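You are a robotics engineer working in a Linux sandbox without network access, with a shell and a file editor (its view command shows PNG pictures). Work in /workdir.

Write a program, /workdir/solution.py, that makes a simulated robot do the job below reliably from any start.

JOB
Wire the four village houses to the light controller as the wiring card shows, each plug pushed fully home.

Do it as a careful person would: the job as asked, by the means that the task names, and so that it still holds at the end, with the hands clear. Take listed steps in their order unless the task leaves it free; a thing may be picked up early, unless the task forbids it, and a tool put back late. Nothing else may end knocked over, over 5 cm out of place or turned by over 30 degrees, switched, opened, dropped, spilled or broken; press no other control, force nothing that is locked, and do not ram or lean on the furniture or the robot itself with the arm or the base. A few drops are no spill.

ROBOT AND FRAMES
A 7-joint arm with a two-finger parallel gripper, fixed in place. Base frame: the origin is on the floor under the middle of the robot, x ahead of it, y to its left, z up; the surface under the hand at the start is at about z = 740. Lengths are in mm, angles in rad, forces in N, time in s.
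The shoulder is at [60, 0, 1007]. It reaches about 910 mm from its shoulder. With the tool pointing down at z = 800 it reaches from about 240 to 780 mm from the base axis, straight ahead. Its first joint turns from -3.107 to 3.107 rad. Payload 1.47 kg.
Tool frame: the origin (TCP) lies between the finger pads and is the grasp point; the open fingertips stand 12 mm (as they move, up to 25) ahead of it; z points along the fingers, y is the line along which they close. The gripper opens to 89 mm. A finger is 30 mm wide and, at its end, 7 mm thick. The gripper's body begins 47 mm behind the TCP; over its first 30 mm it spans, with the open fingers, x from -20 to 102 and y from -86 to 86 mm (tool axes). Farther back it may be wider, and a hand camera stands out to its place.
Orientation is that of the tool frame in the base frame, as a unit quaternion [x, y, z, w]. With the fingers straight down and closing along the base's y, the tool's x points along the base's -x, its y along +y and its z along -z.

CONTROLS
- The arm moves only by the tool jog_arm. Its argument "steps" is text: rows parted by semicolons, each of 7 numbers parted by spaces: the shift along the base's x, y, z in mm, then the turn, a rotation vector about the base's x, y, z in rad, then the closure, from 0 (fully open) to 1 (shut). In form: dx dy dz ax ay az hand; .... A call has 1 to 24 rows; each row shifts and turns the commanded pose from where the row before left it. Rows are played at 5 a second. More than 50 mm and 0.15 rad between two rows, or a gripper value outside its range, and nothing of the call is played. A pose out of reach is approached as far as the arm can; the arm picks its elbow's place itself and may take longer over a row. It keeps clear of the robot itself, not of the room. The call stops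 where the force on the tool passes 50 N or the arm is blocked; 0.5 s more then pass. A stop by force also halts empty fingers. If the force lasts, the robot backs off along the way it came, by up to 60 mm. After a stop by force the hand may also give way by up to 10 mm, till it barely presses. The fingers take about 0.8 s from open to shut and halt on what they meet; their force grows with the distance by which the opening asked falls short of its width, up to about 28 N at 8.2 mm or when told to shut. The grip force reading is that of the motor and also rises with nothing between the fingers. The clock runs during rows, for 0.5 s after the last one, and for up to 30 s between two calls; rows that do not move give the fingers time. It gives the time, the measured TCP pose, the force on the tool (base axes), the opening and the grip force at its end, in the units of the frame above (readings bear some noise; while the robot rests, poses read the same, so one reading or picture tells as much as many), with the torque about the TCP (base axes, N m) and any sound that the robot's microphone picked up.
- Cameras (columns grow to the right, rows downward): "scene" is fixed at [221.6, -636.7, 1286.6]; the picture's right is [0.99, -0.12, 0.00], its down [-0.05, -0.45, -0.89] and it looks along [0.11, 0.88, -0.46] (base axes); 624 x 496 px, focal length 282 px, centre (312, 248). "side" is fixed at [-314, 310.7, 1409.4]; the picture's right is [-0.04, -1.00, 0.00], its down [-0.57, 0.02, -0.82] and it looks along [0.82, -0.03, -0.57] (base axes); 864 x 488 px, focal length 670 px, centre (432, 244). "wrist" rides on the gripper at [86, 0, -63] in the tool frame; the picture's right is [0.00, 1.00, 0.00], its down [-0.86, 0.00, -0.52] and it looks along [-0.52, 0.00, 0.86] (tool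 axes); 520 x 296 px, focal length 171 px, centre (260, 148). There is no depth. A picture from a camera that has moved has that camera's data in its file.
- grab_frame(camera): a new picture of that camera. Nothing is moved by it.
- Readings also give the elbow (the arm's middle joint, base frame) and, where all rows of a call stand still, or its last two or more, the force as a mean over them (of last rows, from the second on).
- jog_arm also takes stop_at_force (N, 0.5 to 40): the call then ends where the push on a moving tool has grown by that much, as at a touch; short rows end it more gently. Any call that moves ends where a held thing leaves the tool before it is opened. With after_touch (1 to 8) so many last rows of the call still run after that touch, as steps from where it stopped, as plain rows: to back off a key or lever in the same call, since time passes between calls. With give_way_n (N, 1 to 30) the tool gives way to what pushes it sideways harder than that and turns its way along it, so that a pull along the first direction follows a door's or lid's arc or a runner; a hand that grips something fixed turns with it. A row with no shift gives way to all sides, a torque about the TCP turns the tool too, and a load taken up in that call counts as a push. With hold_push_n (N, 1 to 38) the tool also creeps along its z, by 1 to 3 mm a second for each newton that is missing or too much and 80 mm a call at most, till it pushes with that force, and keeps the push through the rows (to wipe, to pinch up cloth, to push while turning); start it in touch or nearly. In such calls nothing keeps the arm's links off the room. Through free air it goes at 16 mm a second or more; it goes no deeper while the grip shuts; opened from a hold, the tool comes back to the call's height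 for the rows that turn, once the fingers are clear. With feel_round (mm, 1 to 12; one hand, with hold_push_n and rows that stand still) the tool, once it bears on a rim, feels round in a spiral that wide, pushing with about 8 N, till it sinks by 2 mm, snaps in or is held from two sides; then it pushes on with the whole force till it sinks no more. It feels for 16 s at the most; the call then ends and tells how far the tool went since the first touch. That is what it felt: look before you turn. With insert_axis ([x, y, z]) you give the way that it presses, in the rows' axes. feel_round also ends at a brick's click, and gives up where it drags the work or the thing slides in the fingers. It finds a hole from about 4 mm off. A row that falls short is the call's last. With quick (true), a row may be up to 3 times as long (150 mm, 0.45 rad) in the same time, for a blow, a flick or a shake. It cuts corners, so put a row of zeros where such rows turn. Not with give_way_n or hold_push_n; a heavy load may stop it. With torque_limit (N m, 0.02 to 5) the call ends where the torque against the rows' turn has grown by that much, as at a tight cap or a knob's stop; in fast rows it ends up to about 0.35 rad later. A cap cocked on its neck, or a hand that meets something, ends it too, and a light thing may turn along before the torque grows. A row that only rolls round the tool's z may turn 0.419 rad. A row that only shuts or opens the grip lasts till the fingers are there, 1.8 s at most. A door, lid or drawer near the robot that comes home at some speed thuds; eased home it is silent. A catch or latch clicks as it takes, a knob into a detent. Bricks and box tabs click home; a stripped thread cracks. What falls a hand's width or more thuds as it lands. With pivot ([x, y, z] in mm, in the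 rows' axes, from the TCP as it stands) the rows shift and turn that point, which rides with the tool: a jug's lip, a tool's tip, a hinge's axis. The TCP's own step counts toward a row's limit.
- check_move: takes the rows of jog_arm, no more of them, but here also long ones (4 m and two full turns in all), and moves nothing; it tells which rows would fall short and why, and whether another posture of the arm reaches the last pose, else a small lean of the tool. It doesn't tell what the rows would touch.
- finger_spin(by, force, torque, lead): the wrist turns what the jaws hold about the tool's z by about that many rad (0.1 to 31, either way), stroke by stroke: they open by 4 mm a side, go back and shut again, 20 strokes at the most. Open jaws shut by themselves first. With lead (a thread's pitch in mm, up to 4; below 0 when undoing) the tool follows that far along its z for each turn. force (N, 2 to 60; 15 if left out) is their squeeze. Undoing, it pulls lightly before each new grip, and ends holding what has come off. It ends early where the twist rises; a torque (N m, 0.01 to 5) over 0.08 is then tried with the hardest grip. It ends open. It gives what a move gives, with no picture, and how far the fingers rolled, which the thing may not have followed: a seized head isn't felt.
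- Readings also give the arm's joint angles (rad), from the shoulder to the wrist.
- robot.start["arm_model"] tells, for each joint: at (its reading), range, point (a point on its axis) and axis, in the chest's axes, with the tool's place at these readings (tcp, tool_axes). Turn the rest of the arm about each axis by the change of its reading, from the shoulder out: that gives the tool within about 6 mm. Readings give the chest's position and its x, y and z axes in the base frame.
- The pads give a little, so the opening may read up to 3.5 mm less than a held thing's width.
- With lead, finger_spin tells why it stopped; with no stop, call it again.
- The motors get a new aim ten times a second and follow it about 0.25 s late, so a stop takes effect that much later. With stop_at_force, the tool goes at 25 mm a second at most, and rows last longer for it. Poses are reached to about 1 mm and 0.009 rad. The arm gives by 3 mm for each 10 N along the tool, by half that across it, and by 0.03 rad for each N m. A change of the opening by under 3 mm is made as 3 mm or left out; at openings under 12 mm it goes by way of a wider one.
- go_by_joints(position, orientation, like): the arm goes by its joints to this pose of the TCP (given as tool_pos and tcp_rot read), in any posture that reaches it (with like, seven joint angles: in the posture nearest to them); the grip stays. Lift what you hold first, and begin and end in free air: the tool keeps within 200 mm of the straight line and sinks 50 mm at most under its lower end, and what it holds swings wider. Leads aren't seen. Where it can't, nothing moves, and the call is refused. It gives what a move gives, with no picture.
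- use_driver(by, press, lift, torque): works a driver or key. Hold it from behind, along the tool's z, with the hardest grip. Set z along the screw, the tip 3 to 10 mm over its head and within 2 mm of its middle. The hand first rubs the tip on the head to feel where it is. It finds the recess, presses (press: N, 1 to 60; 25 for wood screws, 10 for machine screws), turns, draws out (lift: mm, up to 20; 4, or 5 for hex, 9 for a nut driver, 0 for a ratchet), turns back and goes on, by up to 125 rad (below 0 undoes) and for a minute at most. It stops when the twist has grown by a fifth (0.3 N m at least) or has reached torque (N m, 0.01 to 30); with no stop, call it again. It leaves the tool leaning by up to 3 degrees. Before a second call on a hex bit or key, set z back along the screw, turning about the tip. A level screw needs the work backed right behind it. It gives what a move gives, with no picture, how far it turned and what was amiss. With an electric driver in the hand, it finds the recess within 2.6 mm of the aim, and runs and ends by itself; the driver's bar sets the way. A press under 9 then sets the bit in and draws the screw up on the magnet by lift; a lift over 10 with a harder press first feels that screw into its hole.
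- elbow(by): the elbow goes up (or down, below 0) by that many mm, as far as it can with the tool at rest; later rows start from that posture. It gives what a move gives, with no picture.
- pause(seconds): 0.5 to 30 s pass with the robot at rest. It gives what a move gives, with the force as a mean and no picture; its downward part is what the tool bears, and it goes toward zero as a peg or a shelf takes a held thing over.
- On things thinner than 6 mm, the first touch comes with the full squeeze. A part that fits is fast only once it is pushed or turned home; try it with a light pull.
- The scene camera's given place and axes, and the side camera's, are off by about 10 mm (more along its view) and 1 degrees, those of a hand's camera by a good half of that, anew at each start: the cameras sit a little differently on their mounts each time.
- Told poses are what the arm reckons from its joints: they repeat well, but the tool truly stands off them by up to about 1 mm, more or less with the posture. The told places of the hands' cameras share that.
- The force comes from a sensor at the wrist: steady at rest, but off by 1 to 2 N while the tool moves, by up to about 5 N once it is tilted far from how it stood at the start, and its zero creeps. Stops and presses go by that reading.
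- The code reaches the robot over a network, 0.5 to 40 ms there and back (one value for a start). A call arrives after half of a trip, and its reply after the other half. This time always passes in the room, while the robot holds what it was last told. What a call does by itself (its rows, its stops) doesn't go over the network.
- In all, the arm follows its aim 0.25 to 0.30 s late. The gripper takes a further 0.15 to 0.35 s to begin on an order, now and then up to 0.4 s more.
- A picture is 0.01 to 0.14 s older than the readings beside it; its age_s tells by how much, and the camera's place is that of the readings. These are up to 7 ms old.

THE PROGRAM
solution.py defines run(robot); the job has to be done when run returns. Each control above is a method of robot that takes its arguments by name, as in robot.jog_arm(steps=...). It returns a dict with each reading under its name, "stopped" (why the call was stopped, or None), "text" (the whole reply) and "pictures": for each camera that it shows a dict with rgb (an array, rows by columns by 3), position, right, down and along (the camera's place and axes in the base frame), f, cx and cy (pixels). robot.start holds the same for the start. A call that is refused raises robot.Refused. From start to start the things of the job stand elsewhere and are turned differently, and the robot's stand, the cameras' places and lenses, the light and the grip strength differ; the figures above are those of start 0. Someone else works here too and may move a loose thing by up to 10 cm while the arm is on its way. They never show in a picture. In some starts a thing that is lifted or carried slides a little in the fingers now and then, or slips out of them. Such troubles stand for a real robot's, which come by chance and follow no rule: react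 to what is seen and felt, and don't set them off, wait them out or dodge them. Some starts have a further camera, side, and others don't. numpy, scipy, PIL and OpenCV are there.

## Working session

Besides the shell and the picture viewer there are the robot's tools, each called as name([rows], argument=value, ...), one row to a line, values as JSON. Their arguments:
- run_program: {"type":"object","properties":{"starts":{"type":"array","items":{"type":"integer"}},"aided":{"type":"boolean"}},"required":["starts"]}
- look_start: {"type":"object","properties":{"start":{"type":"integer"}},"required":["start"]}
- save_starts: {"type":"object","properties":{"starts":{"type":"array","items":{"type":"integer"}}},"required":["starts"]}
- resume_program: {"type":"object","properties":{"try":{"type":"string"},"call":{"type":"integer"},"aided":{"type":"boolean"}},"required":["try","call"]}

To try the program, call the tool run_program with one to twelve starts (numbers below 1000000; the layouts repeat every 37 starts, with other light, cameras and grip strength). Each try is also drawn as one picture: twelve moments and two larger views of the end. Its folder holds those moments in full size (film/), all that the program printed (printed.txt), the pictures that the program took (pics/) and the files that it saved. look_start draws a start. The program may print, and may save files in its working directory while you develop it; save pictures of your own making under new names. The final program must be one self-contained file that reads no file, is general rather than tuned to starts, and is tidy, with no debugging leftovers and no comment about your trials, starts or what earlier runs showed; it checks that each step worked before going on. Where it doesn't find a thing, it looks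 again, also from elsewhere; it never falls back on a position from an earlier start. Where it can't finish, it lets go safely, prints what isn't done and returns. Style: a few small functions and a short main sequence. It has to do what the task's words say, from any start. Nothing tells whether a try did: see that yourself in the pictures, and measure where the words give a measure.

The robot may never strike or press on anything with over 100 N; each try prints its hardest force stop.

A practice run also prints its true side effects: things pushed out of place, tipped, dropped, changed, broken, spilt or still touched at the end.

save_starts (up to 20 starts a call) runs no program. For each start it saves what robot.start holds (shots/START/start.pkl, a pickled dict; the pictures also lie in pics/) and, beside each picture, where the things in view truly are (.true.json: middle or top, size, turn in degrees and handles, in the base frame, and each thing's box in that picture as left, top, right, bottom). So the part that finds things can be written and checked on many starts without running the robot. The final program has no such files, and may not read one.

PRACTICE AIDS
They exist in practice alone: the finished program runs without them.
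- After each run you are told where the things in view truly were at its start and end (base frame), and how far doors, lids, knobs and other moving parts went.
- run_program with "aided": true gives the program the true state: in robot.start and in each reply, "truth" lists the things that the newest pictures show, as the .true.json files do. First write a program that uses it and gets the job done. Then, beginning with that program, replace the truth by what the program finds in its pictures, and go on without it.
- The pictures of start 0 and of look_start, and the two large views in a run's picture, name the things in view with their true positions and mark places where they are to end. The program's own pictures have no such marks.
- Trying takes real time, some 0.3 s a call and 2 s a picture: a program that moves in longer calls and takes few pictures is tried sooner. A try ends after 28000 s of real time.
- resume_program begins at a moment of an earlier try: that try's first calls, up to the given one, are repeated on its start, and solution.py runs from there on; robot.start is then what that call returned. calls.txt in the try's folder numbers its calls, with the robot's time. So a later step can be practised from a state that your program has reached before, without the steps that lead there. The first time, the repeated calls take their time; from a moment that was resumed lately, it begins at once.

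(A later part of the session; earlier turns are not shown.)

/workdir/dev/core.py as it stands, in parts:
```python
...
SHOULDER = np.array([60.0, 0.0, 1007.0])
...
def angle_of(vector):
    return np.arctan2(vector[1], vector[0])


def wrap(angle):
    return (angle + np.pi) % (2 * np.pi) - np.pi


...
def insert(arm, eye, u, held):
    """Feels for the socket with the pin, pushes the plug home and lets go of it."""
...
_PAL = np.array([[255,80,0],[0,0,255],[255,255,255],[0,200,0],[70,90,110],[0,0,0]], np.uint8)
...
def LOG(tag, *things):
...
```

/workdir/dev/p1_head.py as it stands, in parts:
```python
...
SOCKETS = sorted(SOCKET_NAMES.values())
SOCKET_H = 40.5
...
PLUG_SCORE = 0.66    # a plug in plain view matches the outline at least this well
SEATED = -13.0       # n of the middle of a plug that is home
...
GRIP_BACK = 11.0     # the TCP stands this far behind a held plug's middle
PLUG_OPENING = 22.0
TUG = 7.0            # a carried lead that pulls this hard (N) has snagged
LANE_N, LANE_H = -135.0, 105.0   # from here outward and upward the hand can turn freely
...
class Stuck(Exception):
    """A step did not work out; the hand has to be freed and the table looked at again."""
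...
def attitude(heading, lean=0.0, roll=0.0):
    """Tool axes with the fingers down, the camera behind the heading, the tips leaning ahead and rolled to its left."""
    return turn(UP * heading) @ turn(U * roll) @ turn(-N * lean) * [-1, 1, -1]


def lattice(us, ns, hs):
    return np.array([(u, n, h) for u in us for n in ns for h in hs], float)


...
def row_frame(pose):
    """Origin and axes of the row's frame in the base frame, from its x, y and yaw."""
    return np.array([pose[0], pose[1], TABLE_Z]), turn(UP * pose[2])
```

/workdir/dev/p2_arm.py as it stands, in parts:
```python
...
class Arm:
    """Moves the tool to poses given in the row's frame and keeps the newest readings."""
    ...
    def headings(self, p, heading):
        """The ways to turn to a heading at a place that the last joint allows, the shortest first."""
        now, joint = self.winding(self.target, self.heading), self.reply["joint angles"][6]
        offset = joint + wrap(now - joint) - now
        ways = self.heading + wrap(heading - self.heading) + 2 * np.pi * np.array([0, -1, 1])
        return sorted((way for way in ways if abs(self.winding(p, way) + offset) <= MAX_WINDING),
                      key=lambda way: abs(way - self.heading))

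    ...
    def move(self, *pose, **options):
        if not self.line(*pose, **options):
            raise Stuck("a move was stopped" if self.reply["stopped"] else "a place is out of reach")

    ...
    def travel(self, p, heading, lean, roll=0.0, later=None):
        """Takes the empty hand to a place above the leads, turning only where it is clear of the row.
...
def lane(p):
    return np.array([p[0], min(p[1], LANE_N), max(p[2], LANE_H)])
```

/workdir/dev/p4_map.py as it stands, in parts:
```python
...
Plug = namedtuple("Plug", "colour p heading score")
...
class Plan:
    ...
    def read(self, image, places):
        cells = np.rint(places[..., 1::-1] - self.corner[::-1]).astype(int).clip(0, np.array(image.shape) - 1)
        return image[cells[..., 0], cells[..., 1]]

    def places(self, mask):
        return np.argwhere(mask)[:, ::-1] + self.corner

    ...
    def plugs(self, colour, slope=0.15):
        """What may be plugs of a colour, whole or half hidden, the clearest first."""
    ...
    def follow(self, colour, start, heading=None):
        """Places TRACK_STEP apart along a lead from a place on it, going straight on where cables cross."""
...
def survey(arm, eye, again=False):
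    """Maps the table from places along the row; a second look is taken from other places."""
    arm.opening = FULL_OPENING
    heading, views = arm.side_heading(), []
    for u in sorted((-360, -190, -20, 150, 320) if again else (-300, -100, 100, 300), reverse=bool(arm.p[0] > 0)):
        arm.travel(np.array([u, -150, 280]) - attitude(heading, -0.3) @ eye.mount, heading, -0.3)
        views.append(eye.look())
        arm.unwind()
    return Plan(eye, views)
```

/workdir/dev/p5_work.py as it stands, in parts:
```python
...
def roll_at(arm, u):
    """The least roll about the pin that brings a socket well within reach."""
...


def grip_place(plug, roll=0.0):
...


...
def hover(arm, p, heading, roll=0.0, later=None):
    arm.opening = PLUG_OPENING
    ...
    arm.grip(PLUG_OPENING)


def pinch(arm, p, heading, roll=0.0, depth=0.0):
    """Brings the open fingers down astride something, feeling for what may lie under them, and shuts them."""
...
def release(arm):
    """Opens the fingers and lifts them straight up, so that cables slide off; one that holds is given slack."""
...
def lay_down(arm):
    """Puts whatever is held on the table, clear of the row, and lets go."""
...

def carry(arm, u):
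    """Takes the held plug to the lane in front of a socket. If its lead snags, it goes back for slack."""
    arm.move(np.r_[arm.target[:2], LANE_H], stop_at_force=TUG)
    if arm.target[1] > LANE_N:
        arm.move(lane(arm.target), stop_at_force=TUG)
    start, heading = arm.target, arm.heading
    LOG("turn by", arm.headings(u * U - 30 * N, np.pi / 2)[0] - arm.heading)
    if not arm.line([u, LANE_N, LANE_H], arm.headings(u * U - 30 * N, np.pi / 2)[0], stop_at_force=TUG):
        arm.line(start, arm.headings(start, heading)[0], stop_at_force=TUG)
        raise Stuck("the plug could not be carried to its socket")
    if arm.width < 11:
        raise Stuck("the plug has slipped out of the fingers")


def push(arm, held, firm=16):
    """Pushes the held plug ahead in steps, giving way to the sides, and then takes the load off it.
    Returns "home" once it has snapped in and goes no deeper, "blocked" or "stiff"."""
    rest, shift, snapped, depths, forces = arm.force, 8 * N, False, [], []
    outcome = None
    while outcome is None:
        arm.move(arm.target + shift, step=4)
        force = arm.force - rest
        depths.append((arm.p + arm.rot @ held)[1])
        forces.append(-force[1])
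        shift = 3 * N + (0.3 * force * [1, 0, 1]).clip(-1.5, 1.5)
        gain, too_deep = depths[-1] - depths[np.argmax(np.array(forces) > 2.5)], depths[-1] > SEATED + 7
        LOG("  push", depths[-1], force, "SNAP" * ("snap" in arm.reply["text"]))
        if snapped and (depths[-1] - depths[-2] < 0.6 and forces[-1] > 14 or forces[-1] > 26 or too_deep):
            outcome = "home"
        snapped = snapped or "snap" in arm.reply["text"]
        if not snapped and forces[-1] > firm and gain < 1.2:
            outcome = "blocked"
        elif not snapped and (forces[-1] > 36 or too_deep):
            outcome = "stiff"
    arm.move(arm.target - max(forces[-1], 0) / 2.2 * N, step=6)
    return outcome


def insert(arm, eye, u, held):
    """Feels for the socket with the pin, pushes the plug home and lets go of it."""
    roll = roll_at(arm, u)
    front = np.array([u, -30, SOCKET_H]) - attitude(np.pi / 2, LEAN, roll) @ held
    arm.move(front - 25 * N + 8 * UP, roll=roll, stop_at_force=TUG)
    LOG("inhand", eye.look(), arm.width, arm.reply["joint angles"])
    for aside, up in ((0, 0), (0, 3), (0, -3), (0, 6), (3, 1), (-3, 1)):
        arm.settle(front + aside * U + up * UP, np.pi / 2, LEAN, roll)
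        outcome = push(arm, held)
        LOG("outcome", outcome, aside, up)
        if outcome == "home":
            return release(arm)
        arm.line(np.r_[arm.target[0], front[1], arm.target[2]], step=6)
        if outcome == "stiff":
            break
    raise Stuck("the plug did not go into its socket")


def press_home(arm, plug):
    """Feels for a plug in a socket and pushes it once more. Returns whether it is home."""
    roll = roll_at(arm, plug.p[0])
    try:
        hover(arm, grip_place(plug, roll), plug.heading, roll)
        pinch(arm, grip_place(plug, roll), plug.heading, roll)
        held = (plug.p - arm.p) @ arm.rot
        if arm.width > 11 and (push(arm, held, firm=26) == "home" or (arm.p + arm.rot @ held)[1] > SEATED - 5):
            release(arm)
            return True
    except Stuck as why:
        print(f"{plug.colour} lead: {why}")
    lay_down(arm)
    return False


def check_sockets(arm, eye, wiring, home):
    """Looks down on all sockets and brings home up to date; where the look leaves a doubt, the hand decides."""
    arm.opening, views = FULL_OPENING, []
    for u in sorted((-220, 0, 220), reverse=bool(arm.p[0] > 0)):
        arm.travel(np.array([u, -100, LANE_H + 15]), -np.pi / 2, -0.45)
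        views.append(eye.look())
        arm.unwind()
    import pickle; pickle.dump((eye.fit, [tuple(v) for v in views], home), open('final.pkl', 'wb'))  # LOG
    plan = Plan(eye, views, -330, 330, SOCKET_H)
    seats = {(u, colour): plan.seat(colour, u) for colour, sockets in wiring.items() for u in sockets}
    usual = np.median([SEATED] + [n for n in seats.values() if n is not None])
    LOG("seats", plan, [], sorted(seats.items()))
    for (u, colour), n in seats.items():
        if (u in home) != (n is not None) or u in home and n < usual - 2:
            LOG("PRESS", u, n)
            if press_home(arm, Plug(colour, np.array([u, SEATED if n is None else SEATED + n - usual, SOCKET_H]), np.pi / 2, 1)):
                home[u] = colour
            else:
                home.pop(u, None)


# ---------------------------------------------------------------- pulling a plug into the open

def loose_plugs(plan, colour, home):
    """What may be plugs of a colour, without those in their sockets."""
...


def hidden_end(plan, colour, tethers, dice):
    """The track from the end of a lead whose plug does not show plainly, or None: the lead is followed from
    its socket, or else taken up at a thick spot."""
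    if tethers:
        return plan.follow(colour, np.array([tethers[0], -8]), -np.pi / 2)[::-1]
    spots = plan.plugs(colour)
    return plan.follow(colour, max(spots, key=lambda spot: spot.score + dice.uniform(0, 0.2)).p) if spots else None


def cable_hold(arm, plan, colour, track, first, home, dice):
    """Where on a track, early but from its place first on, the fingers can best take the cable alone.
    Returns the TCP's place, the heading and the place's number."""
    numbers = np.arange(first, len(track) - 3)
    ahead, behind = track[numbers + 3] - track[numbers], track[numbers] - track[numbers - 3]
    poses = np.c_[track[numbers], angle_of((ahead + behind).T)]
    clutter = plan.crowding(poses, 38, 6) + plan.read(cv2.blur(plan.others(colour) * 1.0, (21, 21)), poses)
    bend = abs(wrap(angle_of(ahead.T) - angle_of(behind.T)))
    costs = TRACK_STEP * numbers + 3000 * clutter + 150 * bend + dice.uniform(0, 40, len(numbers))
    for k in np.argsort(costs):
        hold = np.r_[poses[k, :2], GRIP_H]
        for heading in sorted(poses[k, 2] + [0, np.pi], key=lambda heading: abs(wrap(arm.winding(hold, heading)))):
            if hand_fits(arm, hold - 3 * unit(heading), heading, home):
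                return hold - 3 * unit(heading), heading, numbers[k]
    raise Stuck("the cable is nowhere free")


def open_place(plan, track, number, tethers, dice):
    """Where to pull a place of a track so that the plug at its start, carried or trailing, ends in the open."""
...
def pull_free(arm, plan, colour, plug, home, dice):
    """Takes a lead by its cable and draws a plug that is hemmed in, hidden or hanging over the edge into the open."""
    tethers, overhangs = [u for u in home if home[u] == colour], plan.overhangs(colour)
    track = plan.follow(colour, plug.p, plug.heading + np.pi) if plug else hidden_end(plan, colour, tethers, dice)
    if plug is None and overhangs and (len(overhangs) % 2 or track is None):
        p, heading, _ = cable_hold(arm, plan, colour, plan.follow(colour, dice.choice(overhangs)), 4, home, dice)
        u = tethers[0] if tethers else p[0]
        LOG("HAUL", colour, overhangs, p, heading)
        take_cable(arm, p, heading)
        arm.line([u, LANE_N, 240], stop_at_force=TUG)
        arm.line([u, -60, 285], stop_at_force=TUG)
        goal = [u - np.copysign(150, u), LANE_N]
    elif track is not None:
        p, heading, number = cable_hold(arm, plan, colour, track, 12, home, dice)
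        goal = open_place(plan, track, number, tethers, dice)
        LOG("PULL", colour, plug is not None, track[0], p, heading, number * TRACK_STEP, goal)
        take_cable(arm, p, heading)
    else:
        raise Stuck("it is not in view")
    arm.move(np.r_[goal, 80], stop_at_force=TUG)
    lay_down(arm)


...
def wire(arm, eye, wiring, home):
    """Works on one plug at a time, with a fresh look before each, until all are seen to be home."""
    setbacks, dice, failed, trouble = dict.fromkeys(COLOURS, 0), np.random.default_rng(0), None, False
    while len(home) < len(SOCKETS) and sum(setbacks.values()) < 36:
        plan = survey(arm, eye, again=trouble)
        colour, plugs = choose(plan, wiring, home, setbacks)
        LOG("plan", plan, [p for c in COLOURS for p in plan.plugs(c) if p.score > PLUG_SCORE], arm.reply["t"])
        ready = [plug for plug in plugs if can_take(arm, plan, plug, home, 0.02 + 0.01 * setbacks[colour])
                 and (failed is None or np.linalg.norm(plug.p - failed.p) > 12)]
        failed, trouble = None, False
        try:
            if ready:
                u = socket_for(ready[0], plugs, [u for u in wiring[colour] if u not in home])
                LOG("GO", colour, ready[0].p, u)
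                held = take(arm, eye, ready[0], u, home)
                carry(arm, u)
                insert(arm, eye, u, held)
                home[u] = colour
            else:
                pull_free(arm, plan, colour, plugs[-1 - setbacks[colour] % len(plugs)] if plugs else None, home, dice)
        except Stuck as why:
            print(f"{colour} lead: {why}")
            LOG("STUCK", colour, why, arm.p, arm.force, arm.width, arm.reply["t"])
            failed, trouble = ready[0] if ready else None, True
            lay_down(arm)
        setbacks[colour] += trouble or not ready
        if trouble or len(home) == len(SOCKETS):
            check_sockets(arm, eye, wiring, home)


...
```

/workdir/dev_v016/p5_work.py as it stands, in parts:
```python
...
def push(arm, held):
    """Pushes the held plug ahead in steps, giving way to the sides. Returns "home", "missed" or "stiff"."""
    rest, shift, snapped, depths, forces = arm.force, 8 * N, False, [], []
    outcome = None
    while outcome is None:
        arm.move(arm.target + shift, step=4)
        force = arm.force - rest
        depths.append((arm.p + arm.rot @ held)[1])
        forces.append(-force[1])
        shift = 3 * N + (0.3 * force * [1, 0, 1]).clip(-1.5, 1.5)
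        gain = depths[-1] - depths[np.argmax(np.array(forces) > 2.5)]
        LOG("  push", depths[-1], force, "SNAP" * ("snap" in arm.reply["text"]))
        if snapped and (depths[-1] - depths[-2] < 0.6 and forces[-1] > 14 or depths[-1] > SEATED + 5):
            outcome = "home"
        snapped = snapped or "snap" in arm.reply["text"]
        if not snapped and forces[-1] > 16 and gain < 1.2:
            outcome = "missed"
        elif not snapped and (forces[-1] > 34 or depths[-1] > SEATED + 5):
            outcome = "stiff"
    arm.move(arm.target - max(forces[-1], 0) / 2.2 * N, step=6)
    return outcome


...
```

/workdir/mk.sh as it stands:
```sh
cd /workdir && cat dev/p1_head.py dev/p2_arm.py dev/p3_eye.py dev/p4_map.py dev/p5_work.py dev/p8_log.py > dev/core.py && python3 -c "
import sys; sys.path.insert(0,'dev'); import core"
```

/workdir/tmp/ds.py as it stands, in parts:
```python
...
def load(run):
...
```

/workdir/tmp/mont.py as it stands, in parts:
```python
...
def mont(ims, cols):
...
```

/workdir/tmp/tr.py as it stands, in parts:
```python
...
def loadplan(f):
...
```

```bash
cd /workdir && cat > tmp/pl.py <<'E'
import cv2,glob,sys; sys.path.insert(0,'tmp')
from mont import mont
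ims=[]
for a in sys.argv[1:]:
    r,ks=a.split(':')
    for k in map(int,ks.split(',')):
        f=[f for f in sorted(glob.glob(f'runs/{r}/*_plan.png')) if int(f.split('/')[-1][:3])>=k][0]
        im=cv2.imread(f)[:,190:890]; im=cv2.resize(im,None,fx=.72,fy=.72,interpolation=cv2.INTER_AREA); cv2.putText(im,r[9:]+':'+f.split('/')[-1][:3],(3,210),0,.5,(255,0,255),1); ims.append(cv2.copyMakeBorder(im,0,3,0,3,cv2.BORDER_CONSTANT))
cv2.imwrite('tmp/a.png',mont(ims,3))
E
python3 tmp/pl.py 018_start574:2,18,22,26,29,32,36,42,52,58,60,62
```

```text
(no output)
```

View /workdir/tmp/a.png

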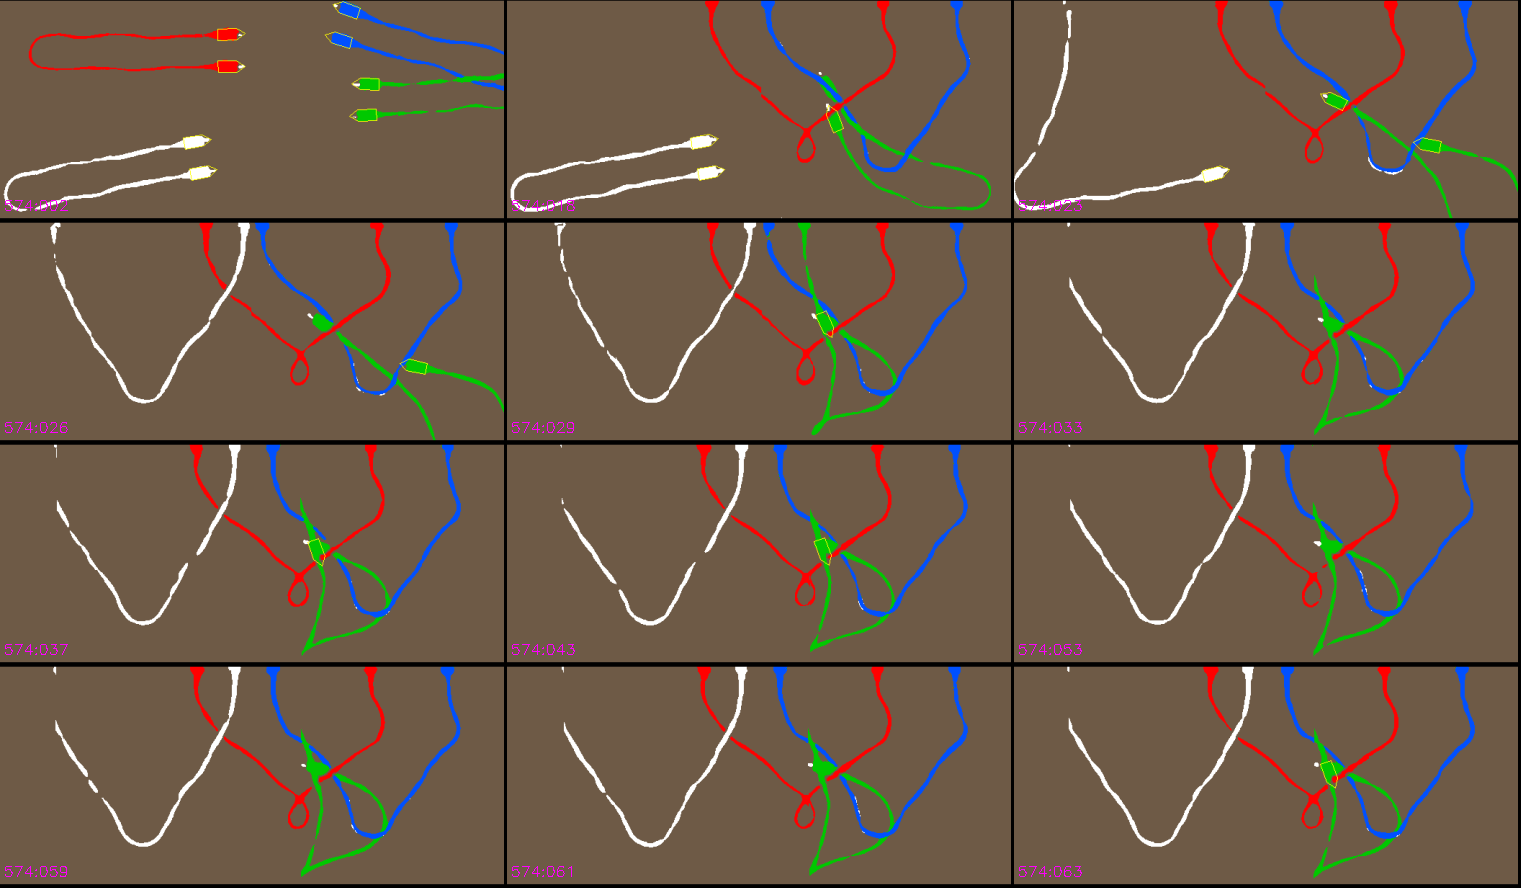

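```bash
cd /workdir && python3 - <<'E'
import pickle,numpy as np,re,glob,sys
sys.path.insert(0,'dev')
from core import *
rows=[]
for d in sorted(glob.glob('runs/01[678]*')):
    L=pickle.load(open(d+'/calls.pkl','rb'))
    for i,(n,kw,r) in enumerate(L):
        if isinstance(r,dict) and 'snap' in r.get('text',''):
            p=np.array(r['tool_pos'])-SHOULDER; R=Rotation.from_quat(r['tcp_rot']).as_matrix(); q=r['joint angles']
            w=angle_of(p)-(angle_of(R[:,1])-np.pi/2)-np.pi; w=q[6]+wrap(w-q[6])
            rows.append([np.hypot(*p[:2]),abs(w),q[0]-angle_of(p),q[1],q[2],q[6],r['elbow'][2]])
rows=np.array(rows); print(len(rows),(rows[:,1]>3.05).sum())
e=rows[rows[:,1]>3.2]; np.set_printoptions(precision=2); print(e[np.argsort(e[:,0])][:28]); print(np.percentile(abs(rows[:,4]),[50,90,100]),rows[:,6].min())
E
```

```text
285 96
[[ 458.51    3.26    1.97   -0.49   -1.99   -2.72 1256.  ]
 [ 458.81    3.22   -2.12   -0.36    2.15    2.82 1271.  ]
 [ 461.21    3.27    2.02   -0.45   -2.04   -2.79 1260.  ]
 [ 464.31    3.33    1.37    1.17   -1.51    2.48 1117.9 ]
 [ 466.96    3.38    1.98   -0.53   -2.     -2.85 1248.9 ]
 [ 468.88    3.38    1.98   -0.54   -2.     -2.82 1246.8 ]
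 [ 469.54    3.37    1.99   -0.52   -2.     -2.83 1249.9 ]
 [ 523.92    3.2     0.98    0.68   -1.05    2.63 1218.2 ]
 [ 524.47    3.2     0.97    0.66   -1.03    2.63 1220.9 ]
 [ 527.4     3.28   -2.23   -0.62    2.19    2.78 1228.  ]
 [ 527.6     3.26    2.11   -0.77   -2.02   -2.64 1200.8 ]
 [ 527.65    3.26    2.11   -0.76   -2.02   -2.64 1203.  ]
 [ 527.74    3.28   -2.24   -0.61    2.19    2.78 1228.9 ]
 [ 528.48    3.29   -2.16   -0.69    2.09    2.72 1215.1 ]
 [ 528.64    3.29   -2.17   -0.68    2.11    2.73 1218.1 ]
 [ 529.26    3.26    2.02   -0.95   -1.87   -2.55 1165.9 ]
 [ 529.38    3.26    2.12   -0.76   -2.03   -2.64 1204.  ]
 [ 529.42    3.29   -2.17   -0.7     2.09    2.72 1214.  ]
 [ 539.05    3.38   -2.2    -0.71    2.12    2.85 1211.  ]
 [ 539.34    3.38   -2.2    -0.72    2.11    2.85 1209.9 ]
 [ 540.42    3.38   -2.22   -0.71    2.14    2.85 1211.1 ]
 [ 576.04    3.27    0.85    0.8    -0.99    2.73 1190.1 ]
 [ 576.97    3.28    0.7     0.68   -0.78    2.86 1212.  ]
 [ 577.55    3.25    2.18   -1.     -1.94   -2.6  1149.  ]
 [ 577.63    3.28    0.69    0.67   -0.77    2.86 1213.1 ]
 [ 577.89    3.25    2.18   -0.99   -1.95   -2.62 1152.1 ]
 [ 577.92    3.27    0.68    0.67   -0.77    2.87 1213.  ]
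 [ 578.06    3.27    0.68    0.68   -0.77    2.87 1211.9 ]]
[0.39 2.   2.5 ] 1089.0
```

```bash
cd /workdir && rm -rf dev_v018 && cp -r dev dev_v018 && cat > tmp/sub.py <<'E'
def sub(f,pairs):
    s=open(f).read()
    for a,b in pairs:
        if isinstance(a,tuple):
            i=s.index(a[0]); j=s.index(a[1],i); s=s[:i]+b+s[j:]; continue
        assert s.count(a)==1,(f,a,s.count(a))
        s=s.replace(a,b)
    open(f,'w').write(s)
E
python3 - <<'E'
import sys; sys.path.insert(0,'tmp')
from sub import sub
sub('dev/p1_head.py',[('''PLUG_OPENING = 22.0
''','''DEEPEST_N = -20.0    # with the TCP any deeper, the fingertips are about to touch the row
PLUG_OPENING = 22.0
''')])
sub('dev/p4_map.py',[('''    for u in sorted((-360, -190, -20, 150, 320) if again else (-300, -100, 100, 300), reverse=bool(arm.p[0] > 0)):
        arm.travel(np.array([u, -150, 280]) - attitude(heading, -0.3) @ eye.mount, heading, -0.3)
''','''    places = lattice([-330, -110, 110, 330], [-200], [260]) if again else lattice([-300, -100, 100, 300], [-150], [280])
    for place in places[::-1] if arm.p[0] > 0 else places:
        arm.travel(place - attitude(heading, -0.3) @ eye.mount, heading, -0.3)
''')])
sub('dev/p5_work.py',[
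(('def carry(arm, u):','    if arm.width < 11:\n        raise Stuck("the plug has slipped'),'''def carry(arm, u, attempt):
    """Takes the held plug to the lane in front of a socket; where the wrist can turn either way round,
    attempts take turns. If the lead snags, it goes back for slack."""
    arm.move(np.r_[arm.target[:2], LANE_H], stop_at_force=TUG)
    if arm.target[1] > LANE_N:
        arm.move(lane(arm.target), stop_at_force=TUG)
    start, heading, ways = arm.target, arm.heading, arm.headings(u * U - 30 * N, np.pi / 2)
    LOG("turn by", ways[attempt % len(ways)] - arm.heading)
    if not arm.line([u, LANE_N, LANE_H], ways[attempt % len(ways)], stop_at_force=TUG):
        arm.line(start, arm.headings(start, heading)[0], stop_at_force=TUG)
        raise Stuck("the plug could not be carried to its socket")
'''),
("def push(arm, held, firm=16):","def push(arm):"),
("depths.append((arm.p + arm.rot @ held)[1])","depths.append(arm.p[1])"),
("depths[-1] > SEATED + 7","depths[-1] > DEEPEST_N"),
("forces[-1] > firm and","forces[-1] > 16 and"),
("outcome = push(arm, held)","outcome = push(arm)"),
(('def press_home(arm, plug):','def check_sockets'),'''def holds_fast(arm, colour, u):
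    """Tries the plug in a socket with a light pull; one that comes out is laid on the table."""
    roll = roll_at(arm, u)
    p = grip_place(Plug(colour, np.array([u, SEATED, SOCKET_H]), np.pi / 2, 1), roll)
    hover(arm, p, np.pi / 2, roll)
    rest = arm.force
    pinch(arm, p, np.pi / 2, roll)
    start = arm.target
    while arm.width > 11 and arm.target[1] > start[1] - 7:
        arm.move(arm.target - N)
        LOG("  pull", arm.p[1], arm.force - rest)
        if (arm.force - rest)[1] > 2.5:
            arm.move(start)
            release(arm)
            return True
    lay_down(arm)
    return False


'''),
(('    usual = np.median','# ---------------------------------------------------------------- pulling a plug'),'''    usual, last = np.median([SEATED] + [n for n in seats.values() if n is not None]), len(home) == len(SOCKETS)
    LOG("seats", plan, [], sorted(seats.items()))
    for (u, colour), n in seats.items():
        if (u in home) != (n is not None) or last and n < usual - 2:
            LOG("TEST", u, n)
            try:
                fast = holds_fast(arm, colour, u)
            except Stuck:
                fast = u in home and n is not None
                lay_down(arm)
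            LOG("FAST", fast)
            home.pop(u, None)
            if fast:
                home[u] = colour


'''),
(('def hidden_end','def cable_hold'),'''def track_from_end(plan, colour, plug, tethers, dice):
    """A lead's track from a loose end, or None. It is followed from the plug, and from the socket of its other
    end, and the fuller track is taken. With neither to go by, it is taken up at a thick spot."""
    tracks = [plan.follow(colour, np.array([u, -8]), -np.pi / 2)[::-1] for u in tethers]
    if plug:
        tracks.append(plan.follow(colour, plug.p, plug.heading + np.pi))
    tracks = tracks or [plan.follow(colour, spot.p) for spot in plan.plugs(colour)]
    return max(tracks, key=lambda track: len(track) + dice.uniform(0, 30), default=None)


'''),
("    track = plan.follow(colour, plug.p, plug.heading + np.pi) if plug else hidden_end(plan, colour, tethers, dice)\n","    track = track_from_end(plan, colour, plug, tethers, dice)\n"),
("carry(arm, u)\n","carry(arm, u, setbacks[colour])\n"),
('''        setbacks[colour] += trouble or not ready
        if trouble or len(home) == len(SOCKETS):
            check_sockets(arm, eye, wiring, home)
''','''        before = len(home)
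        if trouble or before == len(SOCKETS):
            check_sockets(arm, eye, wiring, home)
        setbacks[colour] += trouble or not ready or len(home) < before
'''),
])
E
sh mk.sh; cat > tmp/pull.py <<'E'
import sys,glob; sys.path.insert(0,'/workdir/dev'); sys.path.insert(0,'/workdir/tmp')
from tr import *
dice=np.random.default_rng(0); ims=[]
class R: start=pickle.load(open('/workdir/shots/0/start.pkl','rb'))
for a in sys.argv[1:]:
    r,k,c=a.split(':'); home={}
    for line in open(f'runs/{r}/log.txt'):
        if line.startswith('GO'): go=(line.split()[1],float(line.split()[-1]))
        if line.startswith('outcome home'): home[go[1]]=go[0]
        if line.startswith('plan') and int(line.split()[1][:3])>=int(k): break
    plan=loadplan(f'runs/{r}/{line.split()[1]}.pkl'); im=np.ascontiguousarray(core._PAL[plan.labels])
    arm=Arm(R); arm.origin,arm.axes=row_frame(pickle.load(open(f'runs/{r}/final.pkl','rb'))[0][6:])
    sure=[p for p in loose_plugs(plan,c,home) if p.score>PLUG_SCORE]; teth=[u for u in home if home[u]==c]
    for rep in range(3):
        track=track_from_end(plan,c,sure[0] if sure else None,teth,dice)
        P=lambda x:np.rint(x[:2]-plan.corner).astype(int).tolist()
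        cv2.polylines(im,[np.rint(track-plan.corner).astype(np.int32)],False,(0,255,255),1); cv2.circle(im,P(track[0]),5,(0,0,0),-1)
        try: p,h,n=cable_hold(arm,plan,c,track,12,home,dice)
        except Stuck: print(a,'stuck',len(sure),len(track)); continue
        g=open_place(plan,track,n,teth,dice)
        cv2.arrowedLine(im,P(p),P(g),(255,0,255),2)
    ims.append(cv2.resize(cv2.copyMakeBorder(im[::-1,190:890],0,3,0,3,cv2.BORDER_CONSTANT),None,fx=.75,fy=.75,interpolation=cv2.INTER_AREA))
cv2.imwrite('/workdir/tmp/a.png',mont(ims,3))
E
time python3 tmp/pull.py 018_start574:29:green 017_start85:25:white 017_start85:31:white 017_start75:14:blue 017_start75:15:blue 017_start75:21:blue 016_start74:20:red 018_start574:12:red 018_start732:38:red
```

```text
real	0m50.518s
user	0m49.563s
sys	0m3.001s
```

View /workdir/tmp/a.png

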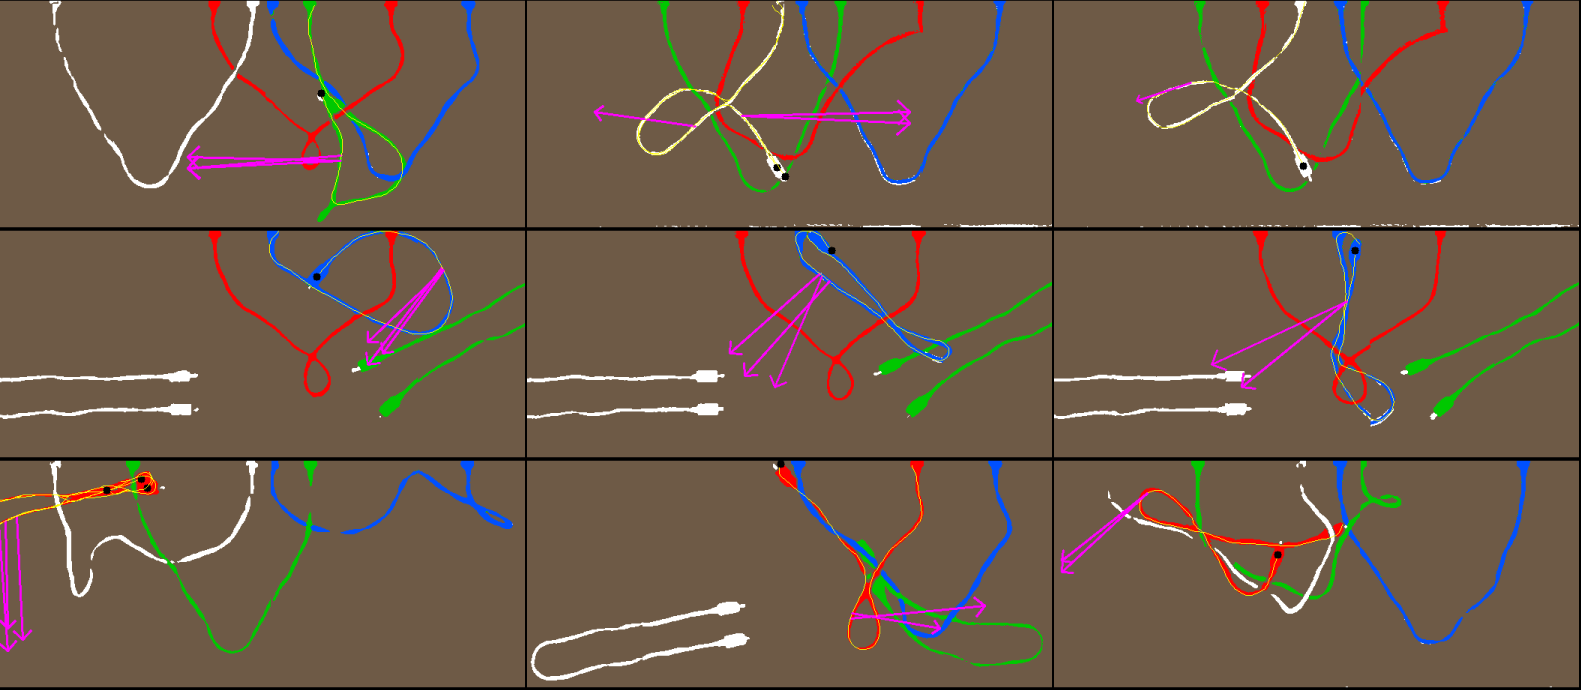

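```bash
cd /workdir && ls && cat mk.sh && cat solution.py && wc -l dev/*.py && cat dev/p1_head.py dev/p2_arm.py
```

```text
dev
dev_v016
dev_v017
dev_v018
mk.sh
old
pics
runs
shots
solution.py
start0
tmp
cd /workdir && cat dev/p1_head.py dev/p2_arm.py dev/p3_eye.py dev/p4_map.py dev/p5_work.py dev/p8_log.py > dev/core.py && python3 -c "
import sys; sys.path.insert(0,'dev'); import core"
import sys; sys.path.insert(0,'/workdir/dev')
from rec import Rec
import core
def run(robot):
    r=Rec(robot)
    try: core.run(r)
    finally: r.save()
   962 dev/core.py
    62 dev/lab.py
    95 dev/p1_head.py
   123 dev/p2_arm.py
   217 dev/p3_eye.py
   137 dev/p4_map.py
   363 dev/p5_work.py
    27 dev/p8_log.py
    17 dev/p9_data.py
    22 dev/rec.py
    19 dev/x1.py
    11 dev/x2.py
  2055 total
"""Wire the village houses to the light controller as the wiring card shows.

Places are in the row's frame (mm): its origin is on the table under the middle of the controller's
face, u runs along the row to the right, n into the row (the leads lie at n < 0), h is up.
A heading is the direction in the (u, n) plane in which a held plug's pin points.
"""
from collections import namedtuple

import cv2
import numpy as np
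from scipy.optimize import least_squares
from scipy.spatial.transform import Rotation

U, N, UP = np.eye(3)
TABLE_Z = 740.0

# The village
HOUSES = {"red": -278.0, "white": -163.0, "yellow": 163.0, "blue": 278.0}   # by their colours on the card
OUTLETS = {1: -69.0, 2: -23.0, 3: 23.0, 4: 69.0}
SOCKET_NAMES = dict(zip(["barn", "church", "school", "mill"] + [f"outlet {number}" for number in OUTLETS],
                        [*HOUSES.values(), *OUTLETS.values()]))
SOCKETS = sorted(SOCKET_NAMES.values())
SOCKET_H = 40.5
EDGE_N = -310.0      # the table's front edge
ROW_BOXES = [((-336, 0, 0), (336, 140, 62)), ((-105, 0, 0), (105, 140, 67)), ((-336, 28, 0), (-105, 140, 155)),
             ((105, 28, 0), (336, 140, 155)), ((-180, 28, 0), (-146, 65, 226))]

# The leads
COLOURS = ("blue", "red", "white", "green")
PLUG_H = 6.4         # height of a lying plug's axis
CABLE = 520.0
PLUG_SCORE = 0.66    # a plug in plain view matches the outline at least this well
SEATED = -13.0       # n of the middle of a plug that is home

# The hand
LEAN = 0.12          # leans the hand's body away from the roofs
TIPS_Z = 24.5        # from the TCP to the nearly shut fingertips
GRIP_H = 27.0        # the TCP's height with the leaning fingertips just clear of the table
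GRIP_BACK = 11.0     # the TCP stands this far behind a held plug's middle
DEEPEST_N = -20.0    # with the TCP any deeper, the fingertips are about to touch the row
PLUG_OPENING = 22.0
TUG = 7.0            # a carried lead that pulls this hard (N) has snagged
LANE_N, LANE_H = -135.0, 105.0   # from here outward and upward the hand can turn freely
FULL_OPENING = 88.9

# The arm
SHOULDER = np.array([60.0, 0.0, 1007.0])
STRETCH = 642.0      # from the shoulder to the wrist, just short of a straight arm
WRIST = (76, 247)    # how far the wrist stands off the tool's axis, and behind the TCP
MAX_WINDING = 3.4    # the last joint's range, with what a swing of the elbow adds


class Stuck(Exception):
    """A step did not work out; the hand has to be freed and the table looked at again."""


def unit(angle):
    return np.array([np.cos(angle), np.sin(angle), 0.0])


def angle_of(vector):
    return np.arctan2(vector[1], vector[0])


def wrap(angle):
    return (angle + np.pi) % (2 * np.pi) - np.pi


def turn(rotvec):
    return cv2.Rodrigues(np.asarray(rotvec, float))[0]


def turn_between(a, b):
    return Rotation.from_matrix(b @ a.T).as_rotvec()


def attitude(heading, lean=0.0, roll=0.0):
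    """Tool axes with the fingers down, the camera behind the heading, the tips leaning ahead and rolled to its left."""
    return turn(UP * heading) @ turn(U * roll) @ turn(-N * lean) * [-1, 1, -1]


def lattice(us, ns, hs):
    return np.array([(u, n, h) for u in us for n in ns for h in hs], float)


def placed(points, poses):
    """Points (ahead, aside, up) as they lie for each of the poses (u, n, heading)."""
    cos, sin, (x, y, z) = np.cos(poses[:, 2:]), np.sin(poses[:, 2:]), points.T
    return np.stack(np.broadcast_arrays(poses[:, :1] + cos * x - sin * y, poses[:, 1:2] + sin * x + cos * y, z), -1)


def row_frame(pose):
    """Origin and axes of the row's frame in the base frame, from its x, y and yaw."""
    return np.array([pose[0], pose[1], TABLE_Z]), turn(UP * pose[2])


# ---------------------------------------------------------------- moving the arm

class Arm:
    """Moves the tool to poses given in the row's frame and keeps the newest readings."""

    def __init__(self, robot):
        self.robot, self.reply = robot, robot.start
        self.origin, self.axes = row_frame([0, 0, 0])
        self.aim, self.opening = self.base_pose(), FULL_OPENING

    def base_pose(self):
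        return np.array(self.reply["tool_pos"]), Rotation.from_quat(self.reply["tcp_rot"]).as_matrix()

    p = property(lambda self: (self.base_pose()[0] - self.origin) @ self.axes)
    rot = property(lambda self: self.axes.T @ self.base_pose()[1])
    target = property(lambda self: (self.aim[0] - self.origin) @ self.axes)
    shoulder = property(lambda self: (SHOULDER - self.origin) @ self.axes)
    heading = property(lambda self: self.angles()[0])
    up = property(lambda self: -attitude(*self.angles() * [1, 0, 1])[:, 2])   # upward along the fingers' faces
    force = property(lambda self: np.array(self.reply["ft_force"]) @ self.axes)
    width = property(lambda self: self.reply["grip_width"])

    def angles(self):
        """The commanded heading, lean and roll."""
        heading, roll, pitch = Rotation.from_matrix(self.axes.T @ self.aim[1] * [-1, 1, -1]).as_euler("ZXY")
        return np.array([heading, -pitch, roll])

    def reaches(self, p, rot):
        x, y, z = (self.shoulder - p) @ rot
        return np.hypot(np.hypot(x, y) - WRIST[0], z + WRIST[1]) < STRETCH

    def winding(self, p, heading):
        """The last joint's angle for a pose with the elbow up, not wrapped."""
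        return angle_of(p - self.shoulder) - heading - np.pi

    def headings(self, p, heading):
        """The ways to turn to a heading at a place that the last joint allows, the shortest first."""
        now, joint = self.winding(self.target, self.heading), self.reply["joint angles"][6]
        offset = joint + wrap(now - joint) - now
        ways = self.heading + wrap(heading - self.heading) + 2 * np.pi * np.array([0, -1, 1])
        return sorted((way for way in ways if abs(self.winding(p, way) + offset) <= MAX_WINDING),
                      key=lambda way: abs(way - self.heading))

    def jog(self, rows, **options):
        closure = 1 - self.opening / FULL_OPENING
        steps = ";".join(" ".join(f"{value:.5f}" for value in [*row, closure]) for row in rows)
        self.reply = self.robot.jog_arm(steps=steps, **options)

    def grip(self, opening):
        self.opening = opening
        self.jog(np.zeros((3, 6)))

    def line(self, p, heading=None, lean=None, roll=None, step=45.0, **options):
        """Goes straight to a pose; angles left out stay. Returns False if the move was stopped or fell short."""
        start = np.r_[self.target, self.angles()]
        goal = np.r_[p, [old if new is None else new for old, new in zip(start[3:], (heading, lean, roll))]]
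        count = int(max(np.linalg.norm((goal - start)[:3]) / step, np.linalg.norm((goal - start)[3:]) / 0.13)) + 1
        poses = [self.aim] + [(self.origin + self.axes @ pose[:3], self.axes @ attitude(*pose[3:]))
                              for pose in np.linspace(start, goal, count + 1)[1:]]
        rows = np.array([np.r_[b[0] - a[0], turn_between(a[1], b[1])] for a, b in zip(poses, poses[1:])])
        parts = (np.linalg.norm(rows[:, 3:], axis=1) / 0.145).astype(int) + 1
        rows = (rows / parts[:, None]).repeat(parts, 0)
        for done in range(0, len(rows), 24):
            self.jog(rows[done:done + 24], **options)
            if self.reply["stopped"] or "out of reach" in self.reply["text"]:
                self.aim = self.base_pose()
                return False
        self.aim = poses[-1]
        return True

    def move(self, *pose, **options):
        if not self.line(*pose, **options):
            raise Stuck("a move was stopped" if self.reply["stopped"] else "a place is out of reach")

    def settle(self, p, heading, lean, roll):
        """Goes to a pose near by in free air and corrects what the readings show to be off."""
        for _ in range(4):
            self.move(p, self.heading + wrap(heading - self.heading), lean, roll)
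            askew = np.linalg.norm(turn_between(self.rot, attitude(heading, lean, roll)))
            if np.linalg.norm(self.p - p) < 0.5 and askew < 0.012:
                break
            self.aim = self.base_pose()

    def to_lane(self):
        """Rises, then draws back from the row."""
        if self.target[2] < LANE_H - 1:
            self.line(np.r_[self.target[:2], LANE_H], stop_at_force=TUG)
        if self.target[1] > LANE_N + 1:
            self.line(lane(self.target))

    def travel(self, p, heading, lean, roll=0.0, later=None):
        """Takes the empty hand to a place above the leads, turning only where it is clear of the row.
        Of two ways round it takes the one that suits a later place and heading."""
        self.to_lane()
        ways = self.headings(p, heading)
        if later:
            ways.sort(key=lambda way: min(abs(way - end) for end in self.headings(*later)))
        return self.line(lane(p), ways[0], lean, roll) and (np.allclose(lane(p), p) or self.line(p))

    def unwind(self):
        """Brings the elbow back up if it has drifted aside, so that no joint runs into its end."""
        drift = abs(self.reply["joint angles"][2])
        if drift > 1.3:
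            self.travel(np.array([np.clip(self.target[0], -100, 100), -190, 280]), self.side_heading(), 0.0)
            p, rot = self.aim
            like = [angle_of(p - SHOULDER), -0.2, 0, 2.1, 0, 1.2, wrap(self.winding(self.target, self.heading))]
            try:
                self.reply = self.robot.go_by_joints(position=p.tolist(), like=like,
                                                     orientation=Rotation.from_matrix(rot).as_quat().tolist())
            except self.robot.Refused:
                return
        elif drift > 0.3:
            self.reply = self.robot.elbow(by=300)
        self.aim = self.base_pose()

    def side_heading(self):
        """The nearer heading along the row."""
        return np.pi if self.reply["joint angles"][6] > 0 else 0.0


def lane(p):
    return np.array([p[0], min(p[1], LANE_N), max(p[2], LANE_H)])
```

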